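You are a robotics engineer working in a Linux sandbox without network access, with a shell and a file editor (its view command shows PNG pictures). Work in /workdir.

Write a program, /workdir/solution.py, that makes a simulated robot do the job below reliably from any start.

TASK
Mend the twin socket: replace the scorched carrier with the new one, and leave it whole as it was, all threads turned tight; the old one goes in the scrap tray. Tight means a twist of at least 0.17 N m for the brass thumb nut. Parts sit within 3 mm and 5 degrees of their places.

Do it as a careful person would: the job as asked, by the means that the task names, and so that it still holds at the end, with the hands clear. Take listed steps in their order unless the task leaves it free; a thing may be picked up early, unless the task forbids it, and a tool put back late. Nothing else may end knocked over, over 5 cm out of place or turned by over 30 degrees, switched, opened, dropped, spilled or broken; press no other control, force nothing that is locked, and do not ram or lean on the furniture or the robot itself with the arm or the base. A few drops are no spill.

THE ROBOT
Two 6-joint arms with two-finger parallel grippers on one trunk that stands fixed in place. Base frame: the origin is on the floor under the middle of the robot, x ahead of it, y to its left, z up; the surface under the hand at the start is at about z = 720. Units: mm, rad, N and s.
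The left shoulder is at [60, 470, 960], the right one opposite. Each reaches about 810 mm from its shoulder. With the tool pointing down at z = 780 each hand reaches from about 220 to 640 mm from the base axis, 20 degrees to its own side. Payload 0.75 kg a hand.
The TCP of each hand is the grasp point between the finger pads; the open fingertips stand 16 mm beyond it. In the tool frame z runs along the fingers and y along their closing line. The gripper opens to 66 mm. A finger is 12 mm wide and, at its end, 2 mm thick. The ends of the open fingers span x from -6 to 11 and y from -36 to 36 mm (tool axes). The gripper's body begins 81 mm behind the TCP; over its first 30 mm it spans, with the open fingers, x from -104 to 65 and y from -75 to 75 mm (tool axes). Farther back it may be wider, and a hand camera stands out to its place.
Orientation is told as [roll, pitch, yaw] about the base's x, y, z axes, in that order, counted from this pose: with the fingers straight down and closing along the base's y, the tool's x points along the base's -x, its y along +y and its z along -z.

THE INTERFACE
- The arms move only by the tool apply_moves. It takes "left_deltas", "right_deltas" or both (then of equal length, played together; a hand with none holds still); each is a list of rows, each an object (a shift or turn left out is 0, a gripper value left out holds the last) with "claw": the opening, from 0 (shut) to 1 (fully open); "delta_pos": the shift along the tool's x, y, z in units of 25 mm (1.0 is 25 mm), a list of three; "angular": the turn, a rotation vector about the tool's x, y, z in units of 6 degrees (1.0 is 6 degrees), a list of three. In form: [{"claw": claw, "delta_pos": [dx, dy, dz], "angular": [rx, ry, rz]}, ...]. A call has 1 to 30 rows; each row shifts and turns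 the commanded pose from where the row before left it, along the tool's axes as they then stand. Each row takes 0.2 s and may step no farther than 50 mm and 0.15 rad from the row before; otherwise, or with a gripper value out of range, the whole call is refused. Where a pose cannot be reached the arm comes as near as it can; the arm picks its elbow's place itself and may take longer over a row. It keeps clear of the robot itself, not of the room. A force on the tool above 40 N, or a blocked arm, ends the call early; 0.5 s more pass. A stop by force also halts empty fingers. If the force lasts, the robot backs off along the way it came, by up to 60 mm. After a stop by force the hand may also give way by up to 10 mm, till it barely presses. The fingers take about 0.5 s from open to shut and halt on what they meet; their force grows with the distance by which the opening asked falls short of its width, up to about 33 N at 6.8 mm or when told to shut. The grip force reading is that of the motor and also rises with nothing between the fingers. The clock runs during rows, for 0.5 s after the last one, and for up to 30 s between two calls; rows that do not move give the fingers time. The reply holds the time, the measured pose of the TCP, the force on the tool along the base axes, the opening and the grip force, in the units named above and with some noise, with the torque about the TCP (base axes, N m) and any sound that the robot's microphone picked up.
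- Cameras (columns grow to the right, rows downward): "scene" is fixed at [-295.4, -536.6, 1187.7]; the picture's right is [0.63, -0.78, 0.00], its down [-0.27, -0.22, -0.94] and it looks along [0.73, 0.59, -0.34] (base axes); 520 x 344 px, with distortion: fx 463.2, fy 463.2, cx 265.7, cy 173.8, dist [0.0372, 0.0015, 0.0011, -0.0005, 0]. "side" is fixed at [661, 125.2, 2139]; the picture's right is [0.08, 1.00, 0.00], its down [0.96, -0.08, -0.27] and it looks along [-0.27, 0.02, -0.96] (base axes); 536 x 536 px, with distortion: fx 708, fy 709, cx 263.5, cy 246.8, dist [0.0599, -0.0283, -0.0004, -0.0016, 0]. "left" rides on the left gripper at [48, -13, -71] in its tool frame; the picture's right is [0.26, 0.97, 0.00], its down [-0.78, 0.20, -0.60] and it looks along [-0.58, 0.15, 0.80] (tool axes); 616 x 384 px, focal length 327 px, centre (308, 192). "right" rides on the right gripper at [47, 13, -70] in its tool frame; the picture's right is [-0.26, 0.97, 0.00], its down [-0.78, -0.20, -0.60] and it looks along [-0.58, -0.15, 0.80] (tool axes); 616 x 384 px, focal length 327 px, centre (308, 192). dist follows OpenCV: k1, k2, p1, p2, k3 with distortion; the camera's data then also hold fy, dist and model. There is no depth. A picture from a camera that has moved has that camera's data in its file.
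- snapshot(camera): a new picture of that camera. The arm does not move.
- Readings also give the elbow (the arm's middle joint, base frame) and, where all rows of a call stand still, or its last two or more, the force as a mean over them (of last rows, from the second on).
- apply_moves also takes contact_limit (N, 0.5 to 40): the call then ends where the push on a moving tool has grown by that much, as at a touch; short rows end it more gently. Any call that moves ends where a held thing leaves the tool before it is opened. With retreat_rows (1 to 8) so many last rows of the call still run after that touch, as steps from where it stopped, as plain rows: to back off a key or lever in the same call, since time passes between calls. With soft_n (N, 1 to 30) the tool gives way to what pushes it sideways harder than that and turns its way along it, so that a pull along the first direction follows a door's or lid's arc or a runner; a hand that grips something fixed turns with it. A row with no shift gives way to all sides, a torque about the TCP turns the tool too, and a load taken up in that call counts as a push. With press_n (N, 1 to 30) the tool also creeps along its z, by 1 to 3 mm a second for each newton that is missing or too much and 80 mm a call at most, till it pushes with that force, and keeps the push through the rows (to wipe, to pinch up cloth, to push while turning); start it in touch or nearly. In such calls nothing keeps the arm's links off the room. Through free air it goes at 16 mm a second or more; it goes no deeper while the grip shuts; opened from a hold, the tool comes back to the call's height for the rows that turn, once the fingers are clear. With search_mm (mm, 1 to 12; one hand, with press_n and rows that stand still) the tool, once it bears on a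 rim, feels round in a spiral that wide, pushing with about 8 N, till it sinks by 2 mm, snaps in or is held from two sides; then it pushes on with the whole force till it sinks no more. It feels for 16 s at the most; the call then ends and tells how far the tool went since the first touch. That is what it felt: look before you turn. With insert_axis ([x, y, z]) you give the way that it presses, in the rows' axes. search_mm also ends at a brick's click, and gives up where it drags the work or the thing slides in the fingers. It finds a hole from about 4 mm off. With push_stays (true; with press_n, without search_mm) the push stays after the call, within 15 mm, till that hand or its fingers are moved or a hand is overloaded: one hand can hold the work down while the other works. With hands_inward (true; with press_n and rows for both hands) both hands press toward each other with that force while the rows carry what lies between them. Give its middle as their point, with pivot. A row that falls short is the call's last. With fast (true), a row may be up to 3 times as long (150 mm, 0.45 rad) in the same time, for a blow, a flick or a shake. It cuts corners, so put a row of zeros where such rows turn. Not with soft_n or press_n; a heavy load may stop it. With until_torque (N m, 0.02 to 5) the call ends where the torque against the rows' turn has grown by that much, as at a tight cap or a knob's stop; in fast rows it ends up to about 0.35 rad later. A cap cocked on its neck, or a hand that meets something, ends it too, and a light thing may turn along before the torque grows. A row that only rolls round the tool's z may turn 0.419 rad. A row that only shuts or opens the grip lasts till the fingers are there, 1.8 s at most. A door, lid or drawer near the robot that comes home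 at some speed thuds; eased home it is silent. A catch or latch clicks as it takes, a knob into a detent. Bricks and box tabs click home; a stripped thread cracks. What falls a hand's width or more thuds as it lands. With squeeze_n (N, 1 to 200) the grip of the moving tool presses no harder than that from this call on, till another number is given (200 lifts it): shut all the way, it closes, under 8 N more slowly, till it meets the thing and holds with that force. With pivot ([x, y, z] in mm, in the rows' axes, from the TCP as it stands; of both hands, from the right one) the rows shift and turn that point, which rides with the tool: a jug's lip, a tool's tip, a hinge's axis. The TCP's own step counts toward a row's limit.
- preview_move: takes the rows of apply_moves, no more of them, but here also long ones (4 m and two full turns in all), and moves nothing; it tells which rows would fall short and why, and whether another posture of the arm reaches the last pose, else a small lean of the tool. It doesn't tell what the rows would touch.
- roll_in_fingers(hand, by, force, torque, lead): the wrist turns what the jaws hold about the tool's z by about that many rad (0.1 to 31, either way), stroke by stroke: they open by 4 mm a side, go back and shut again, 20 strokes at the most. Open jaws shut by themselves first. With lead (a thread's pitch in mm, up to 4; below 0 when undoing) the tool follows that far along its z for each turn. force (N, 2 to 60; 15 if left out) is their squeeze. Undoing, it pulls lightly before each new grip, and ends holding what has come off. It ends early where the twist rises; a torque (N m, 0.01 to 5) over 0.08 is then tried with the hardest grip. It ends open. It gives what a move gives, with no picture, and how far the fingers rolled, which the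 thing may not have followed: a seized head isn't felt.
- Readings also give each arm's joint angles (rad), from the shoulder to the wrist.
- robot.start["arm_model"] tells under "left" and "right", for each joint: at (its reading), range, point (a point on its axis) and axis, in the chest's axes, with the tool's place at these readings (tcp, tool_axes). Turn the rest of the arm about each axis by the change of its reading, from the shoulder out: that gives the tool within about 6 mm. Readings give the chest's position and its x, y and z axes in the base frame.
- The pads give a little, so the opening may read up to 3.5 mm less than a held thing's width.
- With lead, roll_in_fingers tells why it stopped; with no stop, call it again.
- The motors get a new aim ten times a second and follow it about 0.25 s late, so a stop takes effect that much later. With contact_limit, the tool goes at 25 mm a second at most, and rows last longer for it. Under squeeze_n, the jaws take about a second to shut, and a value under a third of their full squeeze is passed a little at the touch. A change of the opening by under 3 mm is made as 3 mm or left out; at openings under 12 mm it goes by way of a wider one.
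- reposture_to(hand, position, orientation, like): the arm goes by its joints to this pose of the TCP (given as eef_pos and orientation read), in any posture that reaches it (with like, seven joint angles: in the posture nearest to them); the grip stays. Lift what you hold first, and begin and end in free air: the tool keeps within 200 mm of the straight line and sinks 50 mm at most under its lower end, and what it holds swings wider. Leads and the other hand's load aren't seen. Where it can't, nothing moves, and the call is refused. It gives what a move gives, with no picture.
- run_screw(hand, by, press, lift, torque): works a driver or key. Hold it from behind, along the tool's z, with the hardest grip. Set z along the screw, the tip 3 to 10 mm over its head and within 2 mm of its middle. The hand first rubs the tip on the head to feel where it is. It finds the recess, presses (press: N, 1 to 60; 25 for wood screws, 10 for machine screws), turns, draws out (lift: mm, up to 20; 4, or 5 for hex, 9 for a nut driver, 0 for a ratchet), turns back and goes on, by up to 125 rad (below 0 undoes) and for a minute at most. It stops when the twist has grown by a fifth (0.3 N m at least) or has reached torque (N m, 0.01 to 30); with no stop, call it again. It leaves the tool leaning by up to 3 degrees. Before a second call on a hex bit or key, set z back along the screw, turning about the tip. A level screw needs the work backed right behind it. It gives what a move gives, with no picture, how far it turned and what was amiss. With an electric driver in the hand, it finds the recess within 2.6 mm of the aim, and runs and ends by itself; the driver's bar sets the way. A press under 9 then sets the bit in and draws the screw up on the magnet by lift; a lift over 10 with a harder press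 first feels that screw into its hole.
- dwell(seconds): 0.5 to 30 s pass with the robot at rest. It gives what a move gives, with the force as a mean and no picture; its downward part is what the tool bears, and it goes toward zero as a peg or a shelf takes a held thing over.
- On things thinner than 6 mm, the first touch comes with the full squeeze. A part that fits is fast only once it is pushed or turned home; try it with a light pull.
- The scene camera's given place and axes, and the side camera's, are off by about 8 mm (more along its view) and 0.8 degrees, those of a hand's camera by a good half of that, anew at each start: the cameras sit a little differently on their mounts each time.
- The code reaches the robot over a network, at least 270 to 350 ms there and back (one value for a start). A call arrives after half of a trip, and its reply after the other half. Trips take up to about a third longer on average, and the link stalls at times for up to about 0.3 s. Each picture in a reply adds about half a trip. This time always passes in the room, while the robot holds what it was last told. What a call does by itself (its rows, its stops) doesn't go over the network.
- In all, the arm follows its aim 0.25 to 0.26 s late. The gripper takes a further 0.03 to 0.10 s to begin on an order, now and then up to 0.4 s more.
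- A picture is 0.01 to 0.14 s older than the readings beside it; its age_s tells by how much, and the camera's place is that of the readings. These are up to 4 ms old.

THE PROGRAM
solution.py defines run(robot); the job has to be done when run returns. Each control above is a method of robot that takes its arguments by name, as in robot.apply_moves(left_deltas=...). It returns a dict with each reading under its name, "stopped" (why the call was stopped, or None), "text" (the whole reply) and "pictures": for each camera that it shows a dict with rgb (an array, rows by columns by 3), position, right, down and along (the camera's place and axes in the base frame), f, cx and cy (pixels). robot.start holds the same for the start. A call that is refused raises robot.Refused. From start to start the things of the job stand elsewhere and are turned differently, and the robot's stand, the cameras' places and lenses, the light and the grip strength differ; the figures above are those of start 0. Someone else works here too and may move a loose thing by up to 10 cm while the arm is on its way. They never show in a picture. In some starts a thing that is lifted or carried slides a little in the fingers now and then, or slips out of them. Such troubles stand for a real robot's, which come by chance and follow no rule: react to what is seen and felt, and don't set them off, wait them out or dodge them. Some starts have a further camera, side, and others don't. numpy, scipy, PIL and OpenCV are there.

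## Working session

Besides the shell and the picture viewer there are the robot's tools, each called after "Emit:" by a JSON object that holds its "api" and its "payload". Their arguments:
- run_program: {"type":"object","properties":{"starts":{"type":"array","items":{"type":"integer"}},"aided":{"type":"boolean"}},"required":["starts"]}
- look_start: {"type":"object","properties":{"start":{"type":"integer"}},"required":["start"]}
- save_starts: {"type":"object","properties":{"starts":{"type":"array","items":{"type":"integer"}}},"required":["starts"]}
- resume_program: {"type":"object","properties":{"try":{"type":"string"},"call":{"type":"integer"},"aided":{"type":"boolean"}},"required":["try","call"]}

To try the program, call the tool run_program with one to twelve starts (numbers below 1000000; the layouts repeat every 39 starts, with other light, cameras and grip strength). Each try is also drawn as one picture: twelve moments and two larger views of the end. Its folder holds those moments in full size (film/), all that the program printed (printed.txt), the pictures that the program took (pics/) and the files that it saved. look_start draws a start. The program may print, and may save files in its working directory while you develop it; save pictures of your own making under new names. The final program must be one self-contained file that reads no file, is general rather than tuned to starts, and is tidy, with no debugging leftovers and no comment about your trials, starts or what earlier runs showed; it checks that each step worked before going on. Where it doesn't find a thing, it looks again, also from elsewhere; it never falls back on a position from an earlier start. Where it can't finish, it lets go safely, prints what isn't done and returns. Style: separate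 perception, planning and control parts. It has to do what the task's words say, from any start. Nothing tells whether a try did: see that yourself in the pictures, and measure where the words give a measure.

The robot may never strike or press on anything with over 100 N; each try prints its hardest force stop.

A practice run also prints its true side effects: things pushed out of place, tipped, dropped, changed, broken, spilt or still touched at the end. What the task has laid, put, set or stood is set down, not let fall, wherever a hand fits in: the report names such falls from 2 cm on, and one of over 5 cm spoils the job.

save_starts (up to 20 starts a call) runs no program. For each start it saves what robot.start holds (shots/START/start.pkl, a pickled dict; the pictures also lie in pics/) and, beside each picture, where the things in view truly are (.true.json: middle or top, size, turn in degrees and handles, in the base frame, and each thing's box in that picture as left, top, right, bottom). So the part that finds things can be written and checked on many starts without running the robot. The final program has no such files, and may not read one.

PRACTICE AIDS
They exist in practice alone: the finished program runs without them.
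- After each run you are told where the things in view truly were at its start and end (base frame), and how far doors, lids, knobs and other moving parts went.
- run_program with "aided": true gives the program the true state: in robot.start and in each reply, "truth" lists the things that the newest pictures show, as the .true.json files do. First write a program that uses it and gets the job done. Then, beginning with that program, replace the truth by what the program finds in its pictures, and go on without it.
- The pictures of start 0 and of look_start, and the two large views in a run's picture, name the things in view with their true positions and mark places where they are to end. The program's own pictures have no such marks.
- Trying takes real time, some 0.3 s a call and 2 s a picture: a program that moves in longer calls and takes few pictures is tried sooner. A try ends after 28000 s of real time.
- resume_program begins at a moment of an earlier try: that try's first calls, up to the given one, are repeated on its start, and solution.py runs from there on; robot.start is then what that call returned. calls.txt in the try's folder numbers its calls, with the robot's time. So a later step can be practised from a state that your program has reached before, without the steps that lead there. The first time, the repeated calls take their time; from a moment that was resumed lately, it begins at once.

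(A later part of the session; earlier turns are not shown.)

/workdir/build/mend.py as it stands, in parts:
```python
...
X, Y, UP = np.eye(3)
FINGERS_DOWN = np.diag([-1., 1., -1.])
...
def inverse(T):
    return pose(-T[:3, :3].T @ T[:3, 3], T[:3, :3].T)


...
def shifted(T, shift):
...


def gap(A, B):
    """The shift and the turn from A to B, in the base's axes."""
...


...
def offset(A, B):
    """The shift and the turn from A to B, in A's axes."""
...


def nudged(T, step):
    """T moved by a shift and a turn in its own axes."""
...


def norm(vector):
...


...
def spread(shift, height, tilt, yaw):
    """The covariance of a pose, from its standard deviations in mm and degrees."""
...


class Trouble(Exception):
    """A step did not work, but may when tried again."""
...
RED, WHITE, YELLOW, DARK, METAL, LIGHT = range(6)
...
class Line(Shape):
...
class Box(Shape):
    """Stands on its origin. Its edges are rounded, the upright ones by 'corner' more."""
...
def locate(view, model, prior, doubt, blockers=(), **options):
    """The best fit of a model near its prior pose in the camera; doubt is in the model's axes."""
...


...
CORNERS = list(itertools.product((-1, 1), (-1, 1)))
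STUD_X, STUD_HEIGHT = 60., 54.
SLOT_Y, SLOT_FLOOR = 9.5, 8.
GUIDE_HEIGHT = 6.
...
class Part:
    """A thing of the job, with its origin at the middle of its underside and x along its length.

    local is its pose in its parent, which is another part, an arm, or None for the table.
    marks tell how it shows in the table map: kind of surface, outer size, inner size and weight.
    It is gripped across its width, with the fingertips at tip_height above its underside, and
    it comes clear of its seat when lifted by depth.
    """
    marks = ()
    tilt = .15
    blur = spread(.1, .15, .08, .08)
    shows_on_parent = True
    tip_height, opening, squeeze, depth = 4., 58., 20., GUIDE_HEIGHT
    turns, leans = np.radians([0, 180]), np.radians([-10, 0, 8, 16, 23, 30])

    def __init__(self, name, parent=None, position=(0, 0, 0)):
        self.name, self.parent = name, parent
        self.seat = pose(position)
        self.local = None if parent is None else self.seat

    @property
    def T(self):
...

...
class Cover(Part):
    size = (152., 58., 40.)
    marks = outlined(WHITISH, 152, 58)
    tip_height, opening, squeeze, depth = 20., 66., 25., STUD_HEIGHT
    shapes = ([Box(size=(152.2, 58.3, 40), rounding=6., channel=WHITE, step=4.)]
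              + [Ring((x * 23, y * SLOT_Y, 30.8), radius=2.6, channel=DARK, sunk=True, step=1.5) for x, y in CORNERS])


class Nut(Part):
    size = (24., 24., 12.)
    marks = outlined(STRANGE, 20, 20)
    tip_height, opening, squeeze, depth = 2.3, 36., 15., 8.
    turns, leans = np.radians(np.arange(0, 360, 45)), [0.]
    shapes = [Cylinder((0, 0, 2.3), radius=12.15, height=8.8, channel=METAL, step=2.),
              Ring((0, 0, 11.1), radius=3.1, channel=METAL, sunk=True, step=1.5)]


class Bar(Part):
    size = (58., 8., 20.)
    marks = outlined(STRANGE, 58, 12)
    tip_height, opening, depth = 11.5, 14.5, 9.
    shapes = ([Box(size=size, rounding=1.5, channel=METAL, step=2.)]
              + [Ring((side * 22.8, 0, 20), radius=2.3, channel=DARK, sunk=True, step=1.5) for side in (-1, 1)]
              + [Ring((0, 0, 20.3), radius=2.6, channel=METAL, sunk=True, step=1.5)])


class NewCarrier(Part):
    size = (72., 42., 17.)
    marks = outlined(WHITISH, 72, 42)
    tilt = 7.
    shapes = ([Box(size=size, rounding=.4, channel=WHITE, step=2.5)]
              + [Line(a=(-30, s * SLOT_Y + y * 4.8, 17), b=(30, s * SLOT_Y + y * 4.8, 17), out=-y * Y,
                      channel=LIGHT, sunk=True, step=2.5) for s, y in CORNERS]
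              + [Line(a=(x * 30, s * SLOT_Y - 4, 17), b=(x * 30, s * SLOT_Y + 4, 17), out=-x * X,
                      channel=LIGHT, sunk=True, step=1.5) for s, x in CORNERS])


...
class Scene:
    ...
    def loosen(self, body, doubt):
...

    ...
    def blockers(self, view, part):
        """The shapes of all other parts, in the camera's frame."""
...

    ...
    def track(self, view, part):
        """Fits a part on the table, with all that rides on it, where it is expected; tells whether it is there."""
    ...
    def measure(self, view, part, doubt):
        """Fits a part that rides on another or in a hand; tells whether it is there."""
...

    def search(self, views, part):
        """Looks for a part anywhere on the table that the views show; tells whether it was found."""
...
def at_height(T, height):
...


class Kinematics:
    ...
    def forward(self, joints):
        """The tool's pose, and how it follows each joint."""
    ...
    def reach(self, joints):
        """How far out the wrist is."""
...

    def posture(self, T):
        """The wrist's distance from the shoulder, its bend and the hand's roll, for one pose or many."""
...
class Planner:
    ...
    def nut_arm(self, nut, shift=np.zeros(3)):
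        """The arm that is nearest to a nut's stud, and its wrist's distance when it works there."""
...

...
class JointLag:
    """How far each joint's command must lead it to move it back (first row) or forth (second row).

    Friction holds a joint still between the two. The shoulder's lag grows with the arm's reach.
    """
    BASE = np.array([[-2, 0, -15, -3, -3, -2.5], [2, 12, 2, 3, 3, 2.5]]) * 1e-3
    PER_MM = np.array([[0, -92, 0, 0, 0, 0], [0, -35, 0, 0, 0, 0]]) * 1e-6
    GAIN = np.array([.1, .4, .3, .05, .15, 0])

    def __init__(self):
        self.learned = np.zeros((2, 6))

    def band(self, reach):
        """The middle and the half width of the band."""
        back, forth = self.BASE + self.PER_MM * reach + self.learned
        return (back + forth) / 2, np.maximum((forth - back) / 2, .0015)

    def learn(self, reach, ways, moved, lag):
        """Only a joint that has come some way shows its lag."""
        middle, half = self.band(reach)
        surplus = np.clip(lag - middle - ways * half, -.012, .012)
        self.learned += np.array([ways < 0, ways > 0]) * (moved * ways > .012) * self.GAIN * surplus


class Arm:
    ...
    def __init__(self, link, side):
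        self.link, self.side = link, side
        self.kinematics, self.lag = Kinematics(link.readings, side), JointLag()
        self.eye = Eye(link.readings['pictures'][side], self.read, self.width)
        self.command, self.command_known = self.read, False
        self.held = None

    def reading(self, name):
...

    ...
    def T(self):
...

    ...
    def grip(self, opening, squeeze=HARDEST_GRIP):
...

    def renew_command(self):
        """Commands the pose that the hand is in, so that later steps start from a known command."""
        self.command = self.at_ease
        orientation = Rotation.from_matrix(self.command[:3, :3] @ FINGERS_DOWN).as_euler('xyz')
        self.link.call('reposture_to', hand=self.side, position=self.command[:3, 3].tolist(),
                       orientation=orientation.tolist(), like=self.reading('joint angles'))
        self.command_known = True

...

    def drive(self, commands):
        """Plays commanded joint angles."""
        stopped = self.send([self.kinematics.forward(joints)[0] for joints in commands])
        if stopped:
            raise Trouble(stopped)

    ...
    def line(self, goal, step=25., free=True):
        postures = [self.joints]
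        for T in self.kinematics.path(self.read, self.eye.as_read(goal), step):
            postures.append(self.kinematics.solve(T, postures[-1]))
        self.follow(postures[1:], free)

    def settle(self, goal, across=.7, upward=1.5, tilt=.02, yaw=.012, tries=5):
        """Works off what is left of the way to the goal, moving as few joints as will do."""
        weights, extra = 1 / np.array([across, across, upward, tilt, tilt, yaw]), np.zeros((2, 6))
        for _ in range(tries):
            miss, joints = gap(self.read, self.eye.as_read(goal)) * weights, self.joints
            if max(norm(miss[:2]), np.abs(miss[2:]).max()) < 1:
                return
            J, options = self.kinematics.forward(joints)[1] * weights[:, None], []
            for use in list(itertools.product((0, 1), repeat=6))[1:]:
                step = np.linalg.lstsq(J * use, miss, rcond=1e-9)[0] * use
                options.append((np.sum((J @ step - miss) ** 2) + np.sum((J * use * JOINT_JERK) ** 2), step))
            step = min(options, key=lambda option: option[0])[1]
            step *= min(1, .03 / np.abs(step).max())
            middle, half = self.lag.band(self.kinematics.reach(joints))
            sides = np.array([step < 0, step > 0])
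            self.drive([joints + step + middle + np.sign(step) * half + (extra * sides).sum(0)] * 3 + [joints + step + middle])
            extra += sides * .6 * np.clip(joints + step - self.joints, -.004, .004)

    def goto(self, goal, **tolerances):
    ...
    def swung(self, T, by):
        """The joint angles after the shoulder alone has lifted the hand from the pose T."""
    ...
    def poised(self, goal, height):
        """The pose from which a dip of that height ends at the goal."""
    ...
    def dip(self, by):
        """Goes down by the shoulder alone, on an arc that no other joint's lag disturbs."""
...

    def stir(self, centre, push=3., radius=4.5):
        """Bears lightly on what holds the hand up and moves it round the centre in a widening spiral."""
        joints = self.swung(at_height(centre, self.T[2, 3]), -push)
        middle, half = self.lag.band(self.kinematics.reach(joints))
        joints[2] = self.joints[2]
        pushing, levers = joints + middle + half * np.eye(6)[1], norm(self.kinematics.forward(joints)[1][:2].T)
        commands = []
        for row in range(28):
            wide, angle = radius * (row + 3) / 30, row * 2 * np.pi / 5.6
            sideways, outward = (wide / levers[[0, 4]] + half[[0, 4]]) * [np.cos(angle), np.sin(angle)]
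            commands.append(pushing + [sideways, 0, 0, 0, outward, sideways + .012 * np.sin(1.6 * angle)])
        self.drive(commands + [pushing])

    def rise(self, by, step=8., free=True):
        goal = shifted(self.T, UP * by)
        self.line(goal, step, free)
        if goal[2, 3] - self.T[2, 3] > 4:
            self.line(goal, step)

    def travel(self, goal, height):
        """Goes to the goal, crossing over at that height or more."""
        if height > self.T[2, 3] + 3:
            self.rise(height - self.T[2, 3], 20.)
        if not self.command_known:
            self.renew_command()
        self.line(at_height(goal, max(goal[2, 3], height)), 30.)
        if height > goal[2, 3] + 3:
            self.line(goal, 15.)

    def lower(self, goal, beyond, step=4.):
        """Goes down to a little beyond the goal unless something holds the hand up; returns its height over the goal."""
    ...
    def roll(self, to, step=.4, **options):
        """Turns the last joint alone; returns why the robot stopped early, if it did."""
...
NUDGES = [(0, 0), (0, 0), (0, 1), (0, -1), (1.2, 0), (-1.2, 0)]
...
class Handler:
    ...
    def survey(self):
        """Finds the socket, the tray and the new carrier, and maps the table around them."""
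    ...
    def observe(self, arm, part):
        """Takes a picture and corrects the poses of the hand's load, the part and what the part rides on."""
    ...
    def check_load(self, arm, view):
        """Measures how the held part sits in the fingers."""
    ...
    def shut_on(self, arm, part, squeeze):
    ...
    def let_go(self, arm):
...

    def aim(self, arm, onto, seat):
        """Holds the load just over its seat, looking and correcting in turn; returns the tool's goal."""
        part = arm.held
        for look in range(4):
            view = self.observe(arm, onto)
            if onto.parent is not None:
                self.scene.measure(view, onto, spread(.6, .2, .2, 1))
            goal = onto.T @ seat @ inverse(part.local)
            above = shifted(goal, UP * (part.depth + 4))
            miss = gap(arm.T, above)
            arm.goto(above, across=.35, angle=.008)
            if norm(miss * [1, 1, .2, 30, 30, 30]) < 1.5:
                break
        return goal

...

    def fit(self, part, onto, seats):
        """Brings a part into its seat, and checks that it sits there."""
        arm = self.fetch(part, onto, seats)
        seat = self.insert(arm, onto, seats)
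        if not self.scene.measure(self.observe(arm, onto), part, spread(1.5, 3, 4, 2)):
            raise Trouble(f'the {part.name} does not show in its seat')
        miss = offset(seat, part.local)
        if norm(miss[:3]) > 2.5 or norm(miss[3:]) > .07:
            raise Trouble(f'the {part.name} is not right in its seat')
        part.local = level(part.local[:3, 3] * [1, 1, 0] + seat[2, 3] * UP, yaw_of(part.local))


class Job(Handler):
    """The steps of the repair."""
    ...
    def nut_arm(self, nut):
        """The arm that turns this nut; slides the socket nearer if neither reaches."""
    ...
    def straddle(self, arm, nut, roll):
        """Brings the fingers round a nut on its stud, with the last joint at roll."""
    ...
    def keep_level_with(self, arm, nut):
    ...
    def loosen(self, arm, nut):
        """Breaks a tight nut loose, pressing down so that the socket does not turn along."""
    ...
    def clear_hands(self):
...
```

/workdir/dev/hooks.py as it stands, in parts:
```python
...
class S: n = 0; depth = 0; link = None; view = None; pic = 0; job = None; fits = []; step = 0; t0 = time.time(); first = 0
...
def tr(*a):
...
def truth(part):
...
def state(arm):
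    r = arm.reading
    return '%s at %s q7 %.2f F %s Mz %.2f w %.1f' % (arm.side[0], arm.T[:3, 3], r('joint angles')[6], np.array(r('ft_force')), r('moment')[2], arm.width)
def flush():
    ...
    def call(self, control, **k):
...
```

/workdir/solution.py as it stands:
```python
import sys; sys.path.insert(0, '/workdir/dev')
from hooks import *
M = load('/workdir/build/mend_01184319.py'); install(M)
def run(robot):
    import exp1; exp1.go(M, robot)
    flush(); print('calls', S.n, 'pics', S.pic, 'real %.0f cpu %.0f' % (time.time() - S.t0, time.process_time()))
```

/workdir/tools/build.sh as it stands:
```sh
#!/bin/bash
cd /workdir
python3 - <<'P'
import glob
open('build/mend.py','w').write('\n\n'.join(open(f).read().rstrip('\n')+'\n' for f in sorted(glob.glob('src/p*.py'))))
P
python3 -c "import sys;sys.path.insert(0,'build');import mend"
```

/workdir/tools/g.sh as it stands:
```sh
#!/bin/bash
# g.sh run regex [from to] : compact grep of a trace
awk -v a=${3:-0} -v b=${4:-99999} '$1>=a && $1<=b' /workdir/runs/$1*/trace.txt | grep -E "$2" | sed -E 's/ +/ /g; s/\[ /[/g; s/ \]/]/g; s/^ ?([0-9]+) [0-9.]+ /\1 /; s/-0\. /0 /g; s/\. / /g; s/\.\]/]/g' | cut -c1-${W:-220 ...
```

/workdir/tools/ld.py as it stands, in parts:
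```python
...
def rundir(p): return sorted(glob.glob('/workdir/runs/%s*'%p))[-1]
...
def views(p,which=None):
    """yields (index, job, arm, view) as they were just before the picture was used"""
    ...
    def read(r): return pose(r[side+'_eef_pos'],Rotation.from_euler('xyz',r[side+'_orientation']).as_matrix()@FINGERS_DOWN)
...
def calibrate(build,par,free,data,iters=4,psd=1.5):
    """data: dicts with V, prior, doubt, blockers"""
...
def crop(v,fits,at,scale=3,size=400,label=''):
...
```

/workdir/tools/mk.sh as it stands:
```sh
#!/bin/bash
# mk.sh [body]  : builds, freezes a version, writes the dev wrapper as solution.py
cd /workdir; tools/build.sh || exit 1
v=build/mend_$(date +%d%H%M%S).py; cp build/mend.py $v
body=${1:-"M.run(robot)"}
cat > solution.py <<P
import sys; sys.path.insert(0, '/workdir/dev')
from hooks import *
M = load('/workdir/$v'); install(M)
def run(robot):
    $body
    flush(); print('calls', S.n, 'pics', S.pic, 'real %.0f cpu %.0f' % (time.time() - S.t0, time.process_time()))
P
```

```bash
cd /workdir; W=170 tools/g.sh 016_start12 'roll|grip|rise|measure thumb|TROUB' 636 695
```

```text
637 measure thumb nut ok 0.78/74 d [0 -0.1 0 0 0 0] local [-59.5 0.2 66] TRUE [404, 174, 792] y65 t0 err [-2.2 1.9 -0.2] 67.4
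638 roll l at [402 175.5 804.9] q7 2.35 F [-1.4 0.9 3.6] Mz 0.05 w 35.5 TRUE [404, 174, 792] y65 t0 TRUE [459, 67, 726] y-153 t0 TRUE [407, 234, 757] y-93 t0
639 grip 0 l at [402.3 175.3 804.9] q7 2.35 F [2 -2.6 5.5] Mz -0.01 w 23.6
640 roll l at [401.6 175.1 804] q7 -2.36 F [-5 4 2.2] Mz 0.10 w 22.8 TRUE [404, 174, 792] y162 t0 TRUE [459, 67, 726] y-153 t0 TRUE [407, 234, 757] y-93 t0
641 grip 36.0 l at [401.6 175.2 803.9] q7 -2.36 F [-1.8 -0.7 3.8] Mz 0.07 w 35.9
642 roll l at [401.5 176 803.6] q7 2.33 F [-5.6 4.2 1.9] Mz 0.04 w 35.9 TRUE [404, 174, 792] y162 t0 TRUE [459, 67, 726] y-153 t0 TRUE [407, 234, 757] y-93 t0
643 grip 0 l at [401.7 176.4 803.5] q7 2.35 F [-4.4 4.6 2.4] Mz 0.02 w 22.8
644 roll l at [401.2 175.1 802.8] q7 -2.35 F [-3.3 2.8 2.9] Mz 0.10 w 22.8 TRUE [404, 174, 791] y-108 t TRUE [459, 67, 726] y-153 t0 TRUE [407, 234, 757] y-93 t0
645 grip 36.0 l at [401.3 175.2 802.7] q7 -2.36 F [-5.5 3.7 0.9] Mz 0.07 w 35.9
646 roll l at [401.8 176.3 802.6] q7 2.33 F [2.5 -1.9 1.6] Mz -0.04 w 35.9 TRUE [404, 174, 791] y-108 t TRUE [459, 67, 726] y-153 t0 TRUE [407, 234, 757] y-93 t0
647 grip 0 l at [402 176.5 802.5] q7 2.35 F [-1.3 1.9 2.2] Mz 0.03 w 22.8
648 roll l at [400.8 176 801.7] q7 -2.35 F [-3.5 2.4 1.3] Mz 0.12 w 22.8 TRUE [404, 175, 790] y-17 t0 TRUE [459, 67, 726] y-153 t0 TRUE [407, 235, 757] y-93 t0
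649 grip 36.0 l at [400.5 175.7 801.6] q7 -2.37 F [-2.7 0.6 1.3] Mz -0.02 w 35.9
650 roll l at [401.2 176.2 801.4] q7 2.34 F [0.7 0.1 0.3] Mz -0.01 w 35.9 TRUE [404, 175, 790] y-18 t0 TRUE [459, 67, 726] y-153 t0 TRUE [407, 235, 757] y-93 t0
653 grip 0 l at [401.3 176.8 802.1] q7 2.35 F [-0.2 -0.3 0.4] Mz 0.03 w 22.8
654 roll l at [400.9 176.5 802] q7 -2.35 F [-1.7 -0.6 -0.3] Mz 0.11 w 22.8 TRUE [404, 175, 790] y73 t0 TRUE [459, 67, 726] y-153 t0 TRUE [407, 235, 757] y-93 t0
655 grip 36.0 l at [401.3 177 802.2] q7 -2.36 F [0.7 -2 -4.2] Mz 0.06 w 35.9
656 roll l at [401.6 176.7 802.7] q7 2.34 F [3.5 -2.1 -2.7] Mz 0.02 w 35.9 TRUE [404, 175, 789] y73 t0 TRUE [459, 67, 726] y-153 t0 TRUE [407, 235, 757] y-93 t0
657 measure thumb nut ok 0.81/74 d [0.4 0.1 0.8 0 0.1 0] local [-59.6 0.1 63.7] TRUE [404, 175, 789] y73 t0 err [-2.1 0.8 0.6] 14.3
658 roll l at [401.9 175.7 802.1] q7 2.35 F [2 -1.8 -2.1] Mz 0.03 w 35.9 TRUE [404, 175, 789] y73 t0 TRUE [459, 67, 726] y-153 t0 TRUE [407, 235, 757] y-93 t0
659 grip 0 l at [401.8 175.3 802.2] q7 2.35 F [3.9 -3.9 -0.2] Mz 0.01 w 22.8
660 roll l at [401.2 175.8 802] q7 -2.35 F [4.6 -4.1 -0.3] Mz 0.05 w 22.8 TRUE [403, 175, 789] y163 t0 TRUE [459, 67, 726] y-153 t0 TRUE [406, 235, 757] y-93 t0
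661 grip 36.0 l at [401.3 176.2 802] q7 -2.36 F [1.8 -1.7 -3.3] Mz 0.00 w 35.9
662 roll l at [401.7 176.3 802.7] q7 2.33 F [3.4 -3.5 -2.2] Mz -0.06 w 35.9 TRUE [403, 175, 789] y163 t0 TRUE [459, 67, 726] y-153 t0 TRUE [406, 235, 757] y-93 t0
663 grip 0 l at [401.5 175.3 802.8] q7 2.34 F [6.1 -5.1 -0.3] Mz 0.04 w 22.8
664 roll l at [400.9 176.3 802.5] q7 -2.35 F [-0.6 0.2 0.5] Mz 0.04 w 22.8 TRUE [402, 176, 788] y-106 t TRUE [459, 67, 726] y-153 t0 TRUE [406, 236, 757] y-94 t0
665 grip 36.0 l at [401.1 176.6 802.6] q7 -2.36 F [6.2 -4.4 -2] Mz 0.07 w 35.9
666 roll l at [401.2 176.2 803.5] q7 2.33 F [2.9 -2.3 -1.3] Mz 0.01 w 35.9 TRUE [402, 176, 788] y-107 t TRUE [459, 67, 726] y-153 t0 TRUE [406, 236, 757] y-94 t0
669 grip 0 l at [401.4 175.2 801.2] q7 2.33 F [-2.2 1.6 1.4] Mz 0.01 w 22.8
670 roll l at [400.7 175.8 801] q7 -2.35 F [0.5 -1.3 0] Mz 0.04 w 22.8 TRUE [402, 175, 787] y-16 t0 TRUE [459, 67, 726] y-153 t0 TRUE [406, 235, 757] y-94 t0
671 grip 36.0 l at [400.9 176 800.9] q7 -2.36 F [0.6 -0.7 0.5] Mz 0.05 w 35.9
672 roll l at [401.1 176.1 801] q7 2.33 F [2.2 -2.1 0.3] Mz -0.02 w 35.9 TRUE [402, 175, 787] y-16 t0 TRUE [459, 67, 726] y-153 t0 TRUE [406, 235, 757] y-94 t0
673 grip 0 l at [400.7 175.7 801] q7 2.35 F [-2.9 1.7 0.8] Mz 0.08 w 22.9
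674 roll l at [401.1 175.9 800.7] q7 -2.34 F [3.9 -2.9 -0.3] Mz 0.09 w 22.9 TRUE [403, 176, 787] y75 t0 TRUE [459, 67, 726] y-153 t0 TRUE [407, 236, 757] y-93 t0
675 grip 36.0 l at [401 176.2 800.5] q7 -2.36 F [3.4 -3 -0.2] Mz 0.08 w 35.9
676 roll l at [400.7 176.1 800.5] q7 2.34 F [0.3 0.4 0.3] Mz -0.04 w 35.9 TRUE [403, 176, 786] y74 t0 TRUE [459, 67, 726] y-153 t0 TRUE [407, 236, 757] y-93 t0
677 measure thumb nut ok 0.84/67 d [0.2 0.4 0.2 -0.1 0.1 -0] local [-59.8 0.4 61] TRUE [403, 176, 786] y74 t0 err [-1.5 -0.2 0.8] 13.2
678 roll l at [401 175.6 800.4] q7 2.35 F [0.6 -0.7 0.5] Mz -0.02 w 35.9 TRUE [403, 176, 786] y74 t0 TRUE [459, 67, 726] y-153 t0 TRUE [407, 236, 757] y-93 t0
679 grip 0 l at [401.1 176.1 800.3] q7 2.35 F [2.1 0 -0.3] Mz 0.01 w 22.9
680 roll l at [401.1 177.3 800.5] q7 0.28 F [0 0.2 2.1] Mz 0.03 w 12.2 TRUE [417, 174, 786] y62 t0 TRUE [459, 67, 726] y-153 t0 TRUE [420, 234, 757] y-93 t0
681 grip 36.0 l at [401.6 177.6 800.5] q7 0.28 F [-2.3 1 -1.1] Mz -0.02 w 36.0
682 roll l at [400.5 174.8 800.8] q7 2.33 F [1.4 -4.3 0.5] Mz -0.18 w 36.1 TRUE [425, 191, 786] y64 t0 TRUE [459, 67, 726] y-153 t0 TRUE [426, 251, 757] y-90 t0
691 grip 0 l at [402.4 174.2 802.3] q7 2.34 F [3.6 -3.1 -0.8] Mz -0.05 w 0.4
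692 grip 36.0 l at [402.2 174.5 802.5] q7 2.34 F [-3.5 3.7 -1.9] Mz 0.09 w 35.5
692 !!! TROUBLE the fingers did not shut on the thumb nut
693 rise 34 l at [405.5 172.2 847.3] q7 2.35 F [-0.1 1.7 -7.1] Mz -0.01 w 35.5 
```

```bash
cd /workdir; sed -n 41,100p tools/ld.py; for r in 016_start12 016_start7 022_start17 022_start28; do echo $r; W=150 tools/g.sh $r 'measure new' | awk '{print}' | sed -E 's/measure new carrier//' | awk 'NR%3==0' | head -9; done
```

```text
                cmd=nudged(cmd,np.r_[np.array(row.get('delta_pos',[0,0,0]))*25,np.array(row.get('angular',[0,0,0]))*np.radians(6)]);qq=K.solve(cmd,qq);rows.append(qq)
            if r['stopped']: cmd=read(r)
        if rows: out.append((n,np.array(rows),q,qa,r,k))
        q=qa
    return out
from scipy.spatial import cKDTree
def calibrate(build,par,free,data,iters=4,psd=1.5):
    """data: dicts with V, prior, doubt, blockers"""
    par=dict(par);p0=dict(par)
    for it in range(iters):
        for d in data:
            Md=build(par)
            f=locate(d['V'],Md,d['prior'],d['doubt'],d.get('blockers',()),swell=.3)
            d['T']=f.T;d['fit']=f
        if not free: break
        H=np.eye(len(free))/psd**2;g=-np.array([par[k]-p0[k] for k in free])/psd**2
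        for d in data:
            V=d['V'];O=Outline(V,build(par),d['T'],d.get('blockers',()))
            if len(O.points)<10: continue
            at,cl=O.peaks(V,6);like=cl*np.exp(-.5*(at/(3.5 if it<iters-2 else 1.3))**2);j=like.argmax(1);w=like.max(1)*O.weight;a=at[np.arange(len(j)),j]
            def shift(p,T):
                Q=Outline(V,build(p),T,(),margin=-50);t=cKDTree(np.c_[Q.uv,Q.shape*1e3,Q.normal*20]);dist,i=t.query(np.c_[O.uv,O.shape*1e3,O.normal*20])
                return np.where(dist<15,((Q.uv[i]-O.uv)*Q.normal[i]).sum(1),0)
            J=[np.clip(shift({**par,k:par[k]+.05},d['T'])/.05,-8,8) for k in free]
            e=np.r_[[.05]*3,[5e-4]*3]
            Jp=[((V.project(apply(nudged(d['T'],np.eye(6)[k]*e[k]),O.points))-O.uv)*O.normal).sum(1)/e[k] for k in range(6)]
            Jb=[np.array([0,1,0,-1,0,1.])[O.channel],np.isin(O.channel,(YELLOW,METAL))*1.]
            A=np.array(J+Jp+Jb).T;Hh=(A.T*w)@A/2;gg=A.T@(w*a)/2;n=len(free);P=np.linalg.inv(d['doubt'])
            Hh[n:n+6,n:n+6]+=P;gg[n:n+6]-=P@offset(d['prior'],d['T']);Hh[-2:,-2:]+=np.eye(2)/.3**2;K=Hh[:n,n:]@np.linalg.inv(Hh[n:,n:])
            H+=Hh[:n,:n]-K@Hh[n:,:n];g+=gg[:n]-K@gg[n:]
        for k,dx in zip(free,np.linalg.solve(H,g)):par[k]+=dx
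    if free: print({k:(round(float(par[k]),2),round(float(s),2)) for k,s in zip(free,np.sqrt(np.diag(np.linalg.inv(H))))})
    print('share',[round(d['fit'].share,2) for d in data])
    return par
def crop(v,fits,at,scale=3,size=400,label=''):
    c=v.project(at)*scale;im=np.pad(draw(v,fits,scale),((size,size),(size,size),(0,0)))
    x,y=np.clip(c+size//2,0,np.array(im.shape[1::-1])-size).astype(int);im=im[y:y+size,x:x+size].copy()
    cv2.putText(im,label+' '.join(' %.2f'%f.share for f in fits),(4,18),0,.6,(255,255,0),2);return im
016_start12
256  ok 0.91/182 d [-0.1 -0.6 -0.3 -0.3 0 -0.2] local [0 0.6 20.8] TRUE [405, 236, 760] y-93 t1 err [-1.3 0.6 -1.7] -0.5
302  ok 0.84/87 d [0 0 0 0 0 0.1] local [-0.3 -0.2 20] TRUE [405, 236, 748] y-93 t0 err [-2.2 0.8 0.5] -0.3
327  ok 0.77/83 d [-0.1 0 0 0 0 0] local [-0.4 -0.2 19.9] TRUE [405, 236, 748] y-93 t0 err [-1.9 0.4 0.4] -0.2
374  ok 0.77/138 d [-0.1 -0.1 -0.1 -0.1 0 0.1] local [-0.4 -0.1 19.7] TRUE [406, 235, 748] y-93 t0 err [-2.1 0.7 0.2] -0.5
016_start7
277  ok 0.90/180 d [-0.2 -0.1 -0.5 0.4 0.1 -0.1] local [-2.6 0.1 21.3] TRUE [387, 190, 761] y-72 t0 err [-4.1 5.8 -2.5] 1.1
022_start17
022_start28
```

```bash
cd /workdir; cat > /tmp/c1.py <<'P'
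exec(open('tools/ld.py').read())
import re
ims=[]
for run in ('016_start12','016_start7','022_start17','022_start28','022_start7'):
    L=open(rundir(run)+'/trace.txt').read().split('\n'); idx=[];cur=None
    for l in L:
        m=re.search(r'look (\d+)',l)
        if m: cur=int(m.group(1))
        if re.search(r'measure new carrier ok',l): idx.append(cur)
    print(run,idx[:30])
P
python3 /tmp/c1.py; W=200 tools/g.sh 016_start12 'look|measure|track' 233 281
```

```text
016_start12 [39, 40, 41, 42, 43, 47, 48, 49, 50, 51, 52, 57, 58]
016_start7 [40, 41, 42, 43, 44]
022_start17 []
022_start28 []
022_start7 []
233 look 36 l at [503.9 120.4 768.4] q7 -0.40 F [4.4 -2.5 -6.2] Mz -0.01 w 57.6
233 track scorched carrier ok 0.74/264 d [0.2 0.1 0 0.1 0.1 -0.2] eye [-3.9 -0.3 -1.8 2 -1.6 -3.7] TRUE [508, 117, 728] y-63 t0 err [-2.6 1.9 0.5] -0.5
238 look 37 l at [382.5 402.5 789.9] q7 -0.88 F [1.5 -0.1 5.3] Mz 0.05 w 57.6
238 track new carrier ok 0.97/156 d [1.7 2.7 0.9 -0.1 -1 1.1] eye [-0.6 -1.6 -1.5 1.9 -1.7 -4] TRUE [379, 404, 732] y-67 t7 err [0.9 0.3 -3.2] 0.0
240 look 38 l at [379.2 403.8 759.3] q7 -0.80 F [1.6 0.5 5.1] Mz 0.04 w 57.6
240 track new carrier ok 0.92/191 d [0.2 -0.1 0.1 -0.3 0 0] eye [-0.6 -2.2 -1.8 2.2 -1.7 -4.1] TRUE [379, 404, 732] y-67 t7 err [0.8 0.5 -3.1] 0.0
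248 look 39 l at [377.5 403.2 752.9] q7 -0.81 F [8.7 -2 -9.8] Mz -0.04 w 41.5
248 measure new carrier ok 0.88/182 d [-0.4 -0.3 0.5 -0.4 0 -0] local [0.1 0.3 20.6] TRUE [379, 403, 744] y-67 t8 err [0.2 0.8 -3] 0.1
252 look 40 l at [403.4 237.3 781.5] q7 -1.04 F [2.7 -1 3.8] Mz -0.02 w 41.5
252 measure new carrier ok 0.92/182 d [0.1 -0.2 0.1 -0.4 -0.2 -0.1] local [0.2 0.2 20.5] TRUE [403, 238, 771] y-93 t1 err [0.5 -0.6 -1.5] -0.1
252 track socket ok 0.91/60 d [-0.6 -1 0 0 0 -0.2] eye [-2.5 -1 -1.9 1.5 -1.7 -4] TRUE [405, 236, 757] y-93 t0 err [-1.7 1 0] -0.4
256 look 41 l at [403.2 236.6 770.7] q7 -1.03 F [-7.1 5.2 0.1] Mz 0.01 w 41.5
256 measure new carrier ok 0.91/182 d [-0.1 -0.6 -0.3 -0.3 0 -0.2] local [0 0.6 20.8] TRUE [405, 236, 760] y-93 t1 err [-1.3 0.6 -1.7] -0.5
256 track socket ok 0.85/65 d [0 0 0 0 0 0] eye [-2.6 -0.9 -1.9 1.4 -1.8 -4] TRUE [405, 236, 757] y-93 t0 err [-1.7 1 0] -0.4
266 look 42 l at [403.1 236.7 771.1] q7 -1.03 F [5.5 -3 -8.6] Mz -0.01 w 41.5
266 measure new carrier ok 0.92/182 d [-0.2 -0.4 0.4 -0.3 0.3 -0.1] local [-0.2 0.4 20.4] TRUE [405, 236, 761] y-93 t1 err [-1.6 0.4 -1.8] -0.7
266 track socket ok 0.91/60 d [0.3 0.6 0 0 0 0.1] eye [-2.6 -0.9 -1.8 1.4 -1.8 -4] TRUE [404, 236, 757] y-93 t0 err [-1.3 1.4 0] -0.3
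280 look 43 l at [403.4 236.9 788] q7 -1.02 F [-0.6 -0.2 -7.8] Mz 0.07 w 57.6
280 track socket ok 0.85/275 d [-0.2 -0.2 0 0 0 -0.1] eye [-2.7 -1 -1.1 1.5 -2 -4] TRUE [404, 236, 757] y-93 t0 err [-1.1 1.2 0] -0.4
280 measure new carrier ok 0.95/191 d [-0.3 -0.1 -1.2 0.1 0 0] local [-0.3 -0.1 18.8] TRUE [405, 236, 748] y-93 t0 err [-2 0.9 -0.7] -0.4
```

```bash
cd /workdir; cat > /tmp/c1.py <<'P'
exec(open('tools/ld.py').read())
def build(p):
    return ([Box(size=(72,42,17), rounding=p['r'], channel=WHITE, step=2.5)]
      + [Line(a=(-30, s * p['sy'] + y * p['w'], p['z']), b=(30, s * p['sy'] + y * p['w'], p['z']), out=-y * Y, channel=LIGHT, sunk=True, step=2.5) for s, y in CORNERS]
      + [Line(a=(x * p['l'], s * SLOT_Y - 4, p['z']), b=(x * p['l'], s * SLOT_Y + 4, p['z']), out=-x * X, channel=LIGHT, sunk=True, step=1.5) for s, x in CORNERS])
data=[]
for run,idx in (('016_start12',[43,47,48,49,50,51]),):
  for i,job,arm,v in views(run,idx):
    sc=job.scene; held=sc.new.parent
    if arm.held is sc.new: continue
    if arm.held is not None: job.check_load(arm,v)
    sc.track(v,sc.block)
    bl=sc.blockers(v,sc.new)
    data.append(dict(V=v,prior=inverse(v.camera)@sc.new.T,doubt=spread(1,.1,.1,1),blockers=bl,i=i))
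par=dict(r=.4,sy=9.5,w=4.8,z=17,l=30)
calibrate(build,par,[],data,1)
p=calibrate(build,par,['r','sy','w','l'],data,5)
for pp in (par,p):
  for d in data:
    f=locate(d['V'],build(pp),d['prior'],spread(1.5,3,4,2),d['blockers']);print(d['i'],offset(d['prior'],f.T)*[1,1,1,57,57,57],round(f.share,2),f.count)
d=data[0];f=locate(d['V'],build(p),d['prior'],d['doubt'],d['blockers'])
cv2.imwrite('/tmp/m.png',np.hstack([crop(d['V'],[],d['prior'][:3,3],2,600),crop(d['V'],[f],d['prior'][:3,3],2,600)])[...,::-1])
P
python3 /tmp/c1.py
```

```text
share [np.float64(0.87), np.float64(0.83), np.float64(0.71), np.float64(0.74), np.float64(0.76), np.float64(0.75)]
{'r': (1.38, 0.24), 'sy': (9.42, 0.03), 'w': (4.9, 0.05), 'l': (29.76, 0.13)}
share [np.float64(0.93), np.float64(0.82), np.float64(0.73), np.float64(0.77), np.float64(0.76), np.float64(0.78)]
43 [-0.3 -0.1 -1.2  0.1 -0.   0. ] 0.95 191
47 [ 0.   0.3 -0.3  1.3 -0.5  0.1] 0.84 87
48 [ 0.2  0.1 -0.4  0.3 -0.7 -0.1] 0.73 86
49 [ 0.3 -0.2 -0.3 -0.6 -0.6 -0.1] 0.77 84
50 [ 0.2 -0.  -0.4 -0.5 -0.8 -0.1] 0.77 84
51 [ 0.1  0.  -0.2  0.2 -0.4 -0. ] 0.77 85
43 [-0.1 -0.2 -0.6 -0.1  0.5  0. ] 0.95 191
47 [ 0.5  0.1  0.2  0.4 -0.5  0.1] 0.82 90
48 [ 0.3  0.  -0.  -0.1 -0.  -0. ] 0.74 85
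49 [ 0.6 -0.2  0.2 -0.8 -0.3 -0. ] 0.79 86
50 [ 0.5 -0.1  0.1 -0.7 -0.4 -0.1] 0.77 84
51 [ 0.7 -0.   0.1 -0.2 -0.8 -0. ] 0.79 86
```

View /tmp/m.png

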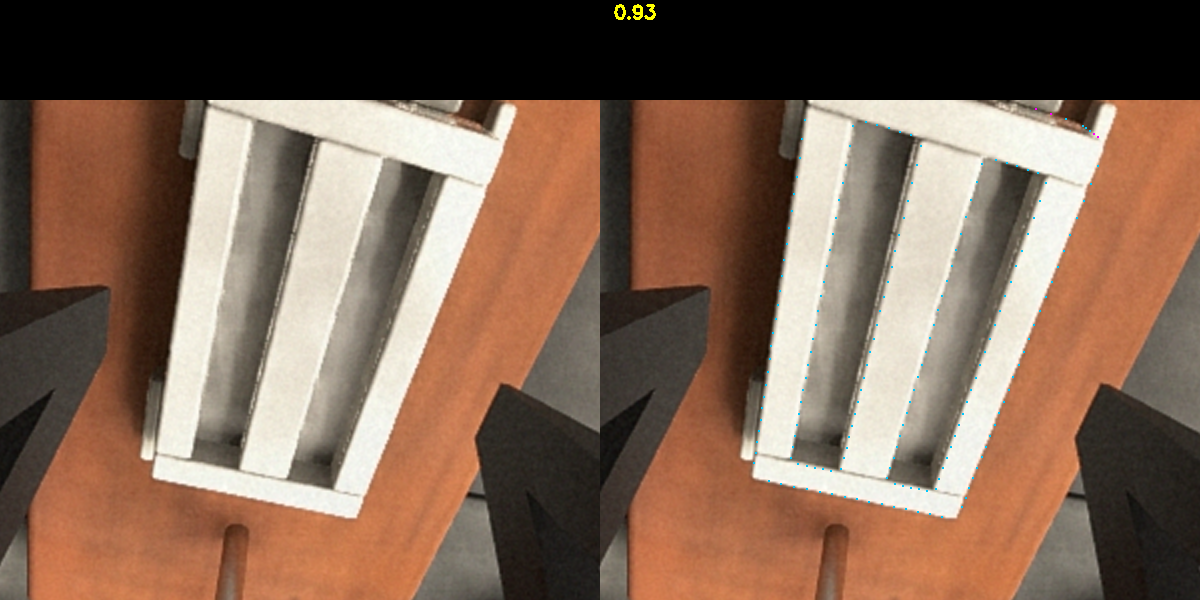

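```bash
cd /workdir; cp -r src /tmp/src_022; python3 - <<'P'
import re
def sub(path, a, b):
    s=open(path).read(); assert s.count(a)==1,(path,a,s.count(a)); open(path,'w').write(s.replace(a,b))
open('tools/ed.py','w').write('''def sub(path, a, b):
    path=[p for p in __import__('glob').glob('/workdir/src/'+path+'*')][0] if not path.startswith('/') else path
    s=open(path).read(); assert s.count(a)==1,(path,a,s.count(a)); open(path,'w').write(s.replace(a,b))
def put(path, start, end, text):
    """replaces from the line that begins with start up to (not including) the one that begins with end"""
    path=[p for p in __import__('glob').glob('/workdir/src/'+path+'*')][0] if not path.startswith('/') else path
    s=open(path).read(); assert s.count(start)==1,(start,s.count(start)); i=s.index(start)
    j=len(s) if end is None else s.index(end,i+len(start)); open(path,'w').write(s[:i]+text+s[j:])
''')
exec(open('tools/ed.py').read())
sub('p2','Box(size=size, rounding=.4, channel=WHITE, step=2.5)','Box(size=size, rounding=1.3, channel=WHITE, step=2.5)')
sub('p4','''[[-2, 0, -15, -3, -3, -2.5], [2, 12, 2, 3, 3, 2.5]]''','''[[-1.8, -2, -13, -3, -3, -2.5], [1.8, 7, .5, 3, 3, 2.5]]''')
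sub('p4','''[[0, -92, 0, 0, 0, 0], [0, -35, 0, 0, 0, 0]]''','''[[0, -88, 0, 0, 0, 0], [0, -24, 0, 0, 0, 0]]''')
sub('p4','self.command, self.command_known = self.read, False','self.command, self.staleness = self.read, np.inf')
put('p4','    def renew_command(self):','    def drive(','''    def renew_command(self, stale=0):
        """Commands outright the pose that the hand is in, for the sum of the steps strays a little with each call."""
        if self.staleness >= stale:
            self.command, self.staleness = self.at_ease, 0
            orientation = Rotation.from_matrix(self.command[:3, :3] @ FINGERS_DOWN).as_euler('xyz')
            self.link.call('reposture_to', hand=self.side, position=self.command[:3, 3].tolist(),
                           orientation=orientation.tolist(), like=self.reading('joint angles'))

    def send(self, commands, **options):
        """Plays commanded poses; returns why the robot stopped early, if it did."""
        rows = []
        for command in commands:
            step = offset(self.command, command)
            most = .41 if norm(step[:5]) < 1e-6 else .145
            count = int(np.ceil(max(norm(step[:3]) / 45, norm(step[3:]) / most, 1e-9)))
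            for left in range(count, 0, -1):
                part = np.round(offset(self.command, command) / left, 9)
                rows.append({'delta_pos': (part[:3] / 25).tolist(), 'angular': (part[3:] / np.radians(6)).tolist()})
                self.command = nudged(self.command, part)
                self.staleness += norm(part[:3]) / 50
        for first in range(0, len(rows), 30):
            self.staleness += 1
            stopped = self.link.call('apply_moves', **{f'{self.side}_deltas': rows[first:first + 30]}, **options)['stopped']
            if stopped:
                self.command, self.staleness = self.read, np.inf
                return stopped
        return None

''')
sub('p4','''        postures = [self.joints]
''','''        self.renew_command(stale=9)
        postures = [self.joints]
''')
sub('p4','''        for _ in range(tries):
            miss, joints''','''        for _ in range(tries):
            self.renew_command(stale=4)
            miss, joints''')
sub('p4','''        if not self.command_known:
            self.renew_command()
''','')
put('p4','    def stir(','    def rise(','''    def stir(self, centre, inner, outer, push=4.):
        """Bears lightly on what holds the hand up and moves it round the centre in a widening spiral."""
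        joints = self.swung(at_height(centre, self.T[2, 3]), -push)
        middle, half = self.lag.band(self.kinematics.reach(joints))
        joints[2] = self.joints[2]
        pushing, levers = joints + middle + half * np.eye(6)[1], norm(self.kinematics.forward(joints)[1][:2].T)
        commands = []
        for row, radius in enumerate(np.linspace(inner, outer, 20)):
            angle = row * 2 * np.pi / 6.5
            sideways, outward = (radius / levers[[0, 4]] + half[[0, 4]]) * [np.cos(angle), np.sin(angle)]
            commands.append(pushing + [sideways, 0, 0, 0, outward, sideways + .012 * np.sin(1.6 * angle)])
        self.drive(commands + [pushing])

''')
put('p5','    def aim(self','    def fit(self','''    def look_past(self, arm, onto, seat):
        """Looks at a seat from beside it, where the load hides less."""
        part = arm.held
        aside = onto.T[:3, 1] * np.sign(onto.T[:3, 1] @ (arm.kinematics.shoulder - onto.T[:3, 3])) * part.aside
        self.go(arm, shifted(onto.T @ seat @ inverse(part.local), aside + UP * (part.depth + 12)))
        self.observe(arm, onto)
        arm.line(shifted(onto.T @ seat @ inverse(part.local), UP * (part.depth + 10)), 12.)

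    def aim(self, arm, onto, seat):
        """Holds the load just over its seat, looking and correcting in turn; returns the tool's goal."""
        part = arm.held
        for _ in range(0 if part is self.scene.cover else 3):
            view = self.observe(arm, onto)
            if onto.parent is not None:
                self.scene.measure(view, onto, spread(.6, .2, .2, 1))
            above = arm.poised(shifted(onto.T @ seat @ inverse(part.local), UP * part.depth), 3.5)
            if norm(gap(arm.T, above) * [1, 1, .3, 30, 30, 30]) < 2.5:
                break
            arm.goto(above, across=1.)
        return onto.T @ seat @ inverse(part.local)

    def pass_rim(self, arm, rim):
        """Works the load past a rim that may hold it up with the tool at that pose; tells whether it is past."""
        arm.goto(arm.poised(rim, 3.5), across=.5, yaw=.008)
        arm.dip(arm.T[2, 3] - rim[2, 3] + 4.5)
        caught = max(arm.T[2, 3], rim[2, 3] - .2)
        for radii in ((.3, 1.4), (1.4, 2.6)):
            if arm.T[2, 3] > caught - 1.8:
                arm.stir(rim, *radii)
        return arm.T[2, 3] <= caught - 1.8

    def insert(self, arm, onto, seats):
        """Sets the held part into its seat and lets go."""
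        part = arm.held
        seat = self.planner.seat(arm, part, onto, seats)
        self.go(arm, shifted(onto.T @ seat @ inverse(part.local), UP * (part.depth + 15)))
        for nudge in NUDGES:
            if part.aside:
                self.look_past(arm, onto, seat)
            goal = self.aim(arm, onto, shifted(seat, np.r_[nudge, 0]))
            self.scene.loosen(onto.root, spread(1, 0, 0, .5))
            if all(self.pass_rim(arm, shifted(goal, UP * rim)) for rim in part.rims):
                goal = at_height(arm.T, goal[2, 3])
                if arm.lower(goal, beyond=4) > 1.5:
                    arm.stir(goal, 1., 2.)
                if arm.T[2, 3] < goal[2, 3] + 2.2:
                    part.parent, part.local = onto, seat
                    self.let_go(arm)
                    return seat
            arm.rise(goal[2, 3] + part.depth + 6 - arm.T[2, 3], step=4., free=False)
        raise Trouble(f'the {part.name} did not go in')

''')
sub('p2','''    it comes clear of its seat when lifted by depth.
''','''    it comes clear of its seat when lifted by depth. On its way in it may catch at the heights
    in rims. If it hides its seat when held, the seat is looked at from so far aside.
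''')
sub('p2','''    turns, leans = np.radians([0, 180])''','''    rims, aside = [GUIDE_HEIGHT], 0.
    turns, leans = np.radians([0, 180])''')
sub('p2','''20., 66., 25., STUD_HEIGHT
''','''20., 66., 25., STUD_HEIGHT
    rims, aside = [STUD_HEIGHT, 24., 10.], 85.
''')
sub('p2','''2.3, 36., 15., 8.
''','''2.3, 36., 30., 8.
    rims = [depth]
''')
sub('p2','''11.5, 14.5, 9.
''','''11.5, 14.5, 9.
    rims = [depth]
''')
sub('p2','''    tilt = 7.
''','''    tilt, aside = 7., 45.
''')
P
cat > dev/exp3.py <<'P'
from hooks import *
def go(M, robot):
    job = M.Job(robot); job.survey(); UP = M.UP
    def sweep(arm, label, step, n, stop=lambda t: False):
        q0 = arm.kinematics.posture(arm.command)[2]; r0 = arm.reading('joint angles')[6]; out = []
        for i in range(1, n + 1):
            s = arm.roll(q0 + step * i); out.append('%.0f:%.0f' % ((arm.reading('joint angles')[6] - r0) * 1e3, arm.twist * 100))
            if s or stop(arm.twist): break
        tr('EXP', label, ' '.join(out), 'Fz %.0f' % arm.reading('ft_force')[2], 'q7 %.2f' % arm.reading('joint angles')[6], truth(nut)[:26], truth(job.scene.block)[:26])
    def hold(arm):
        job.keep_level_with(arm, nut); job.shut_on(arm, nut, 200); arm.dip(9)
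    def release(arm):
        arm.renew_command(); arm.grip(nut.opening); job.scene.loosen(job.scene.block, M.spread(2, 0, 0, 3))
    for k, nut in enumerate(job.scene.nuts):
        arm = job.nut_arm(nut); job.straddle(arm, nut, -1.)
        hold(arm); sweep(arm, 'loosen', .04, 12)
        if k == 0:
            sweep(arm, 'tighten', -.04, 30, lambda t: t > .3); release(arm); hold(arm)
            sweep(arm, 'loosen', .04, 10)
            sweep(arm, 'strip', -.08, 22, lambda t: t > 1.); release(arm)
        else:
            arm.roll(1.); release(arm)
            r = job.link.call('roll_in_fingers', hand=arm.side, by=4., force=15., torque=.22, lead=1.); arm.staleness = np.inf
            tr('EXP rif', r['text'][:330].replace('\n', ' | '), state(arm), truth(nut)[:26], truth(job.scene.block)[:26])
            arm.renew_command(); arm.grip(nut.opening); job.straddle(arm, nut, -1.)
            hold(arm); sweep(arm, 'loosen', .04, 10); arm.roll(1.)
            s = arm.roll(-2, step=.1, until_torque=.12)
            tr('EXP until', s, state(arm), truth(nut)[:26], truth(job.scene.block)[:26])
            release(arm); hold(arm); sweep(arm, 'loosen', .04, 10); release(arm)
        arm.rise(30)
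    job.clear_hands()
P
tools/mk.sh "import exp3; exp3.go(M, robot)"
```

```text
(no output)
```

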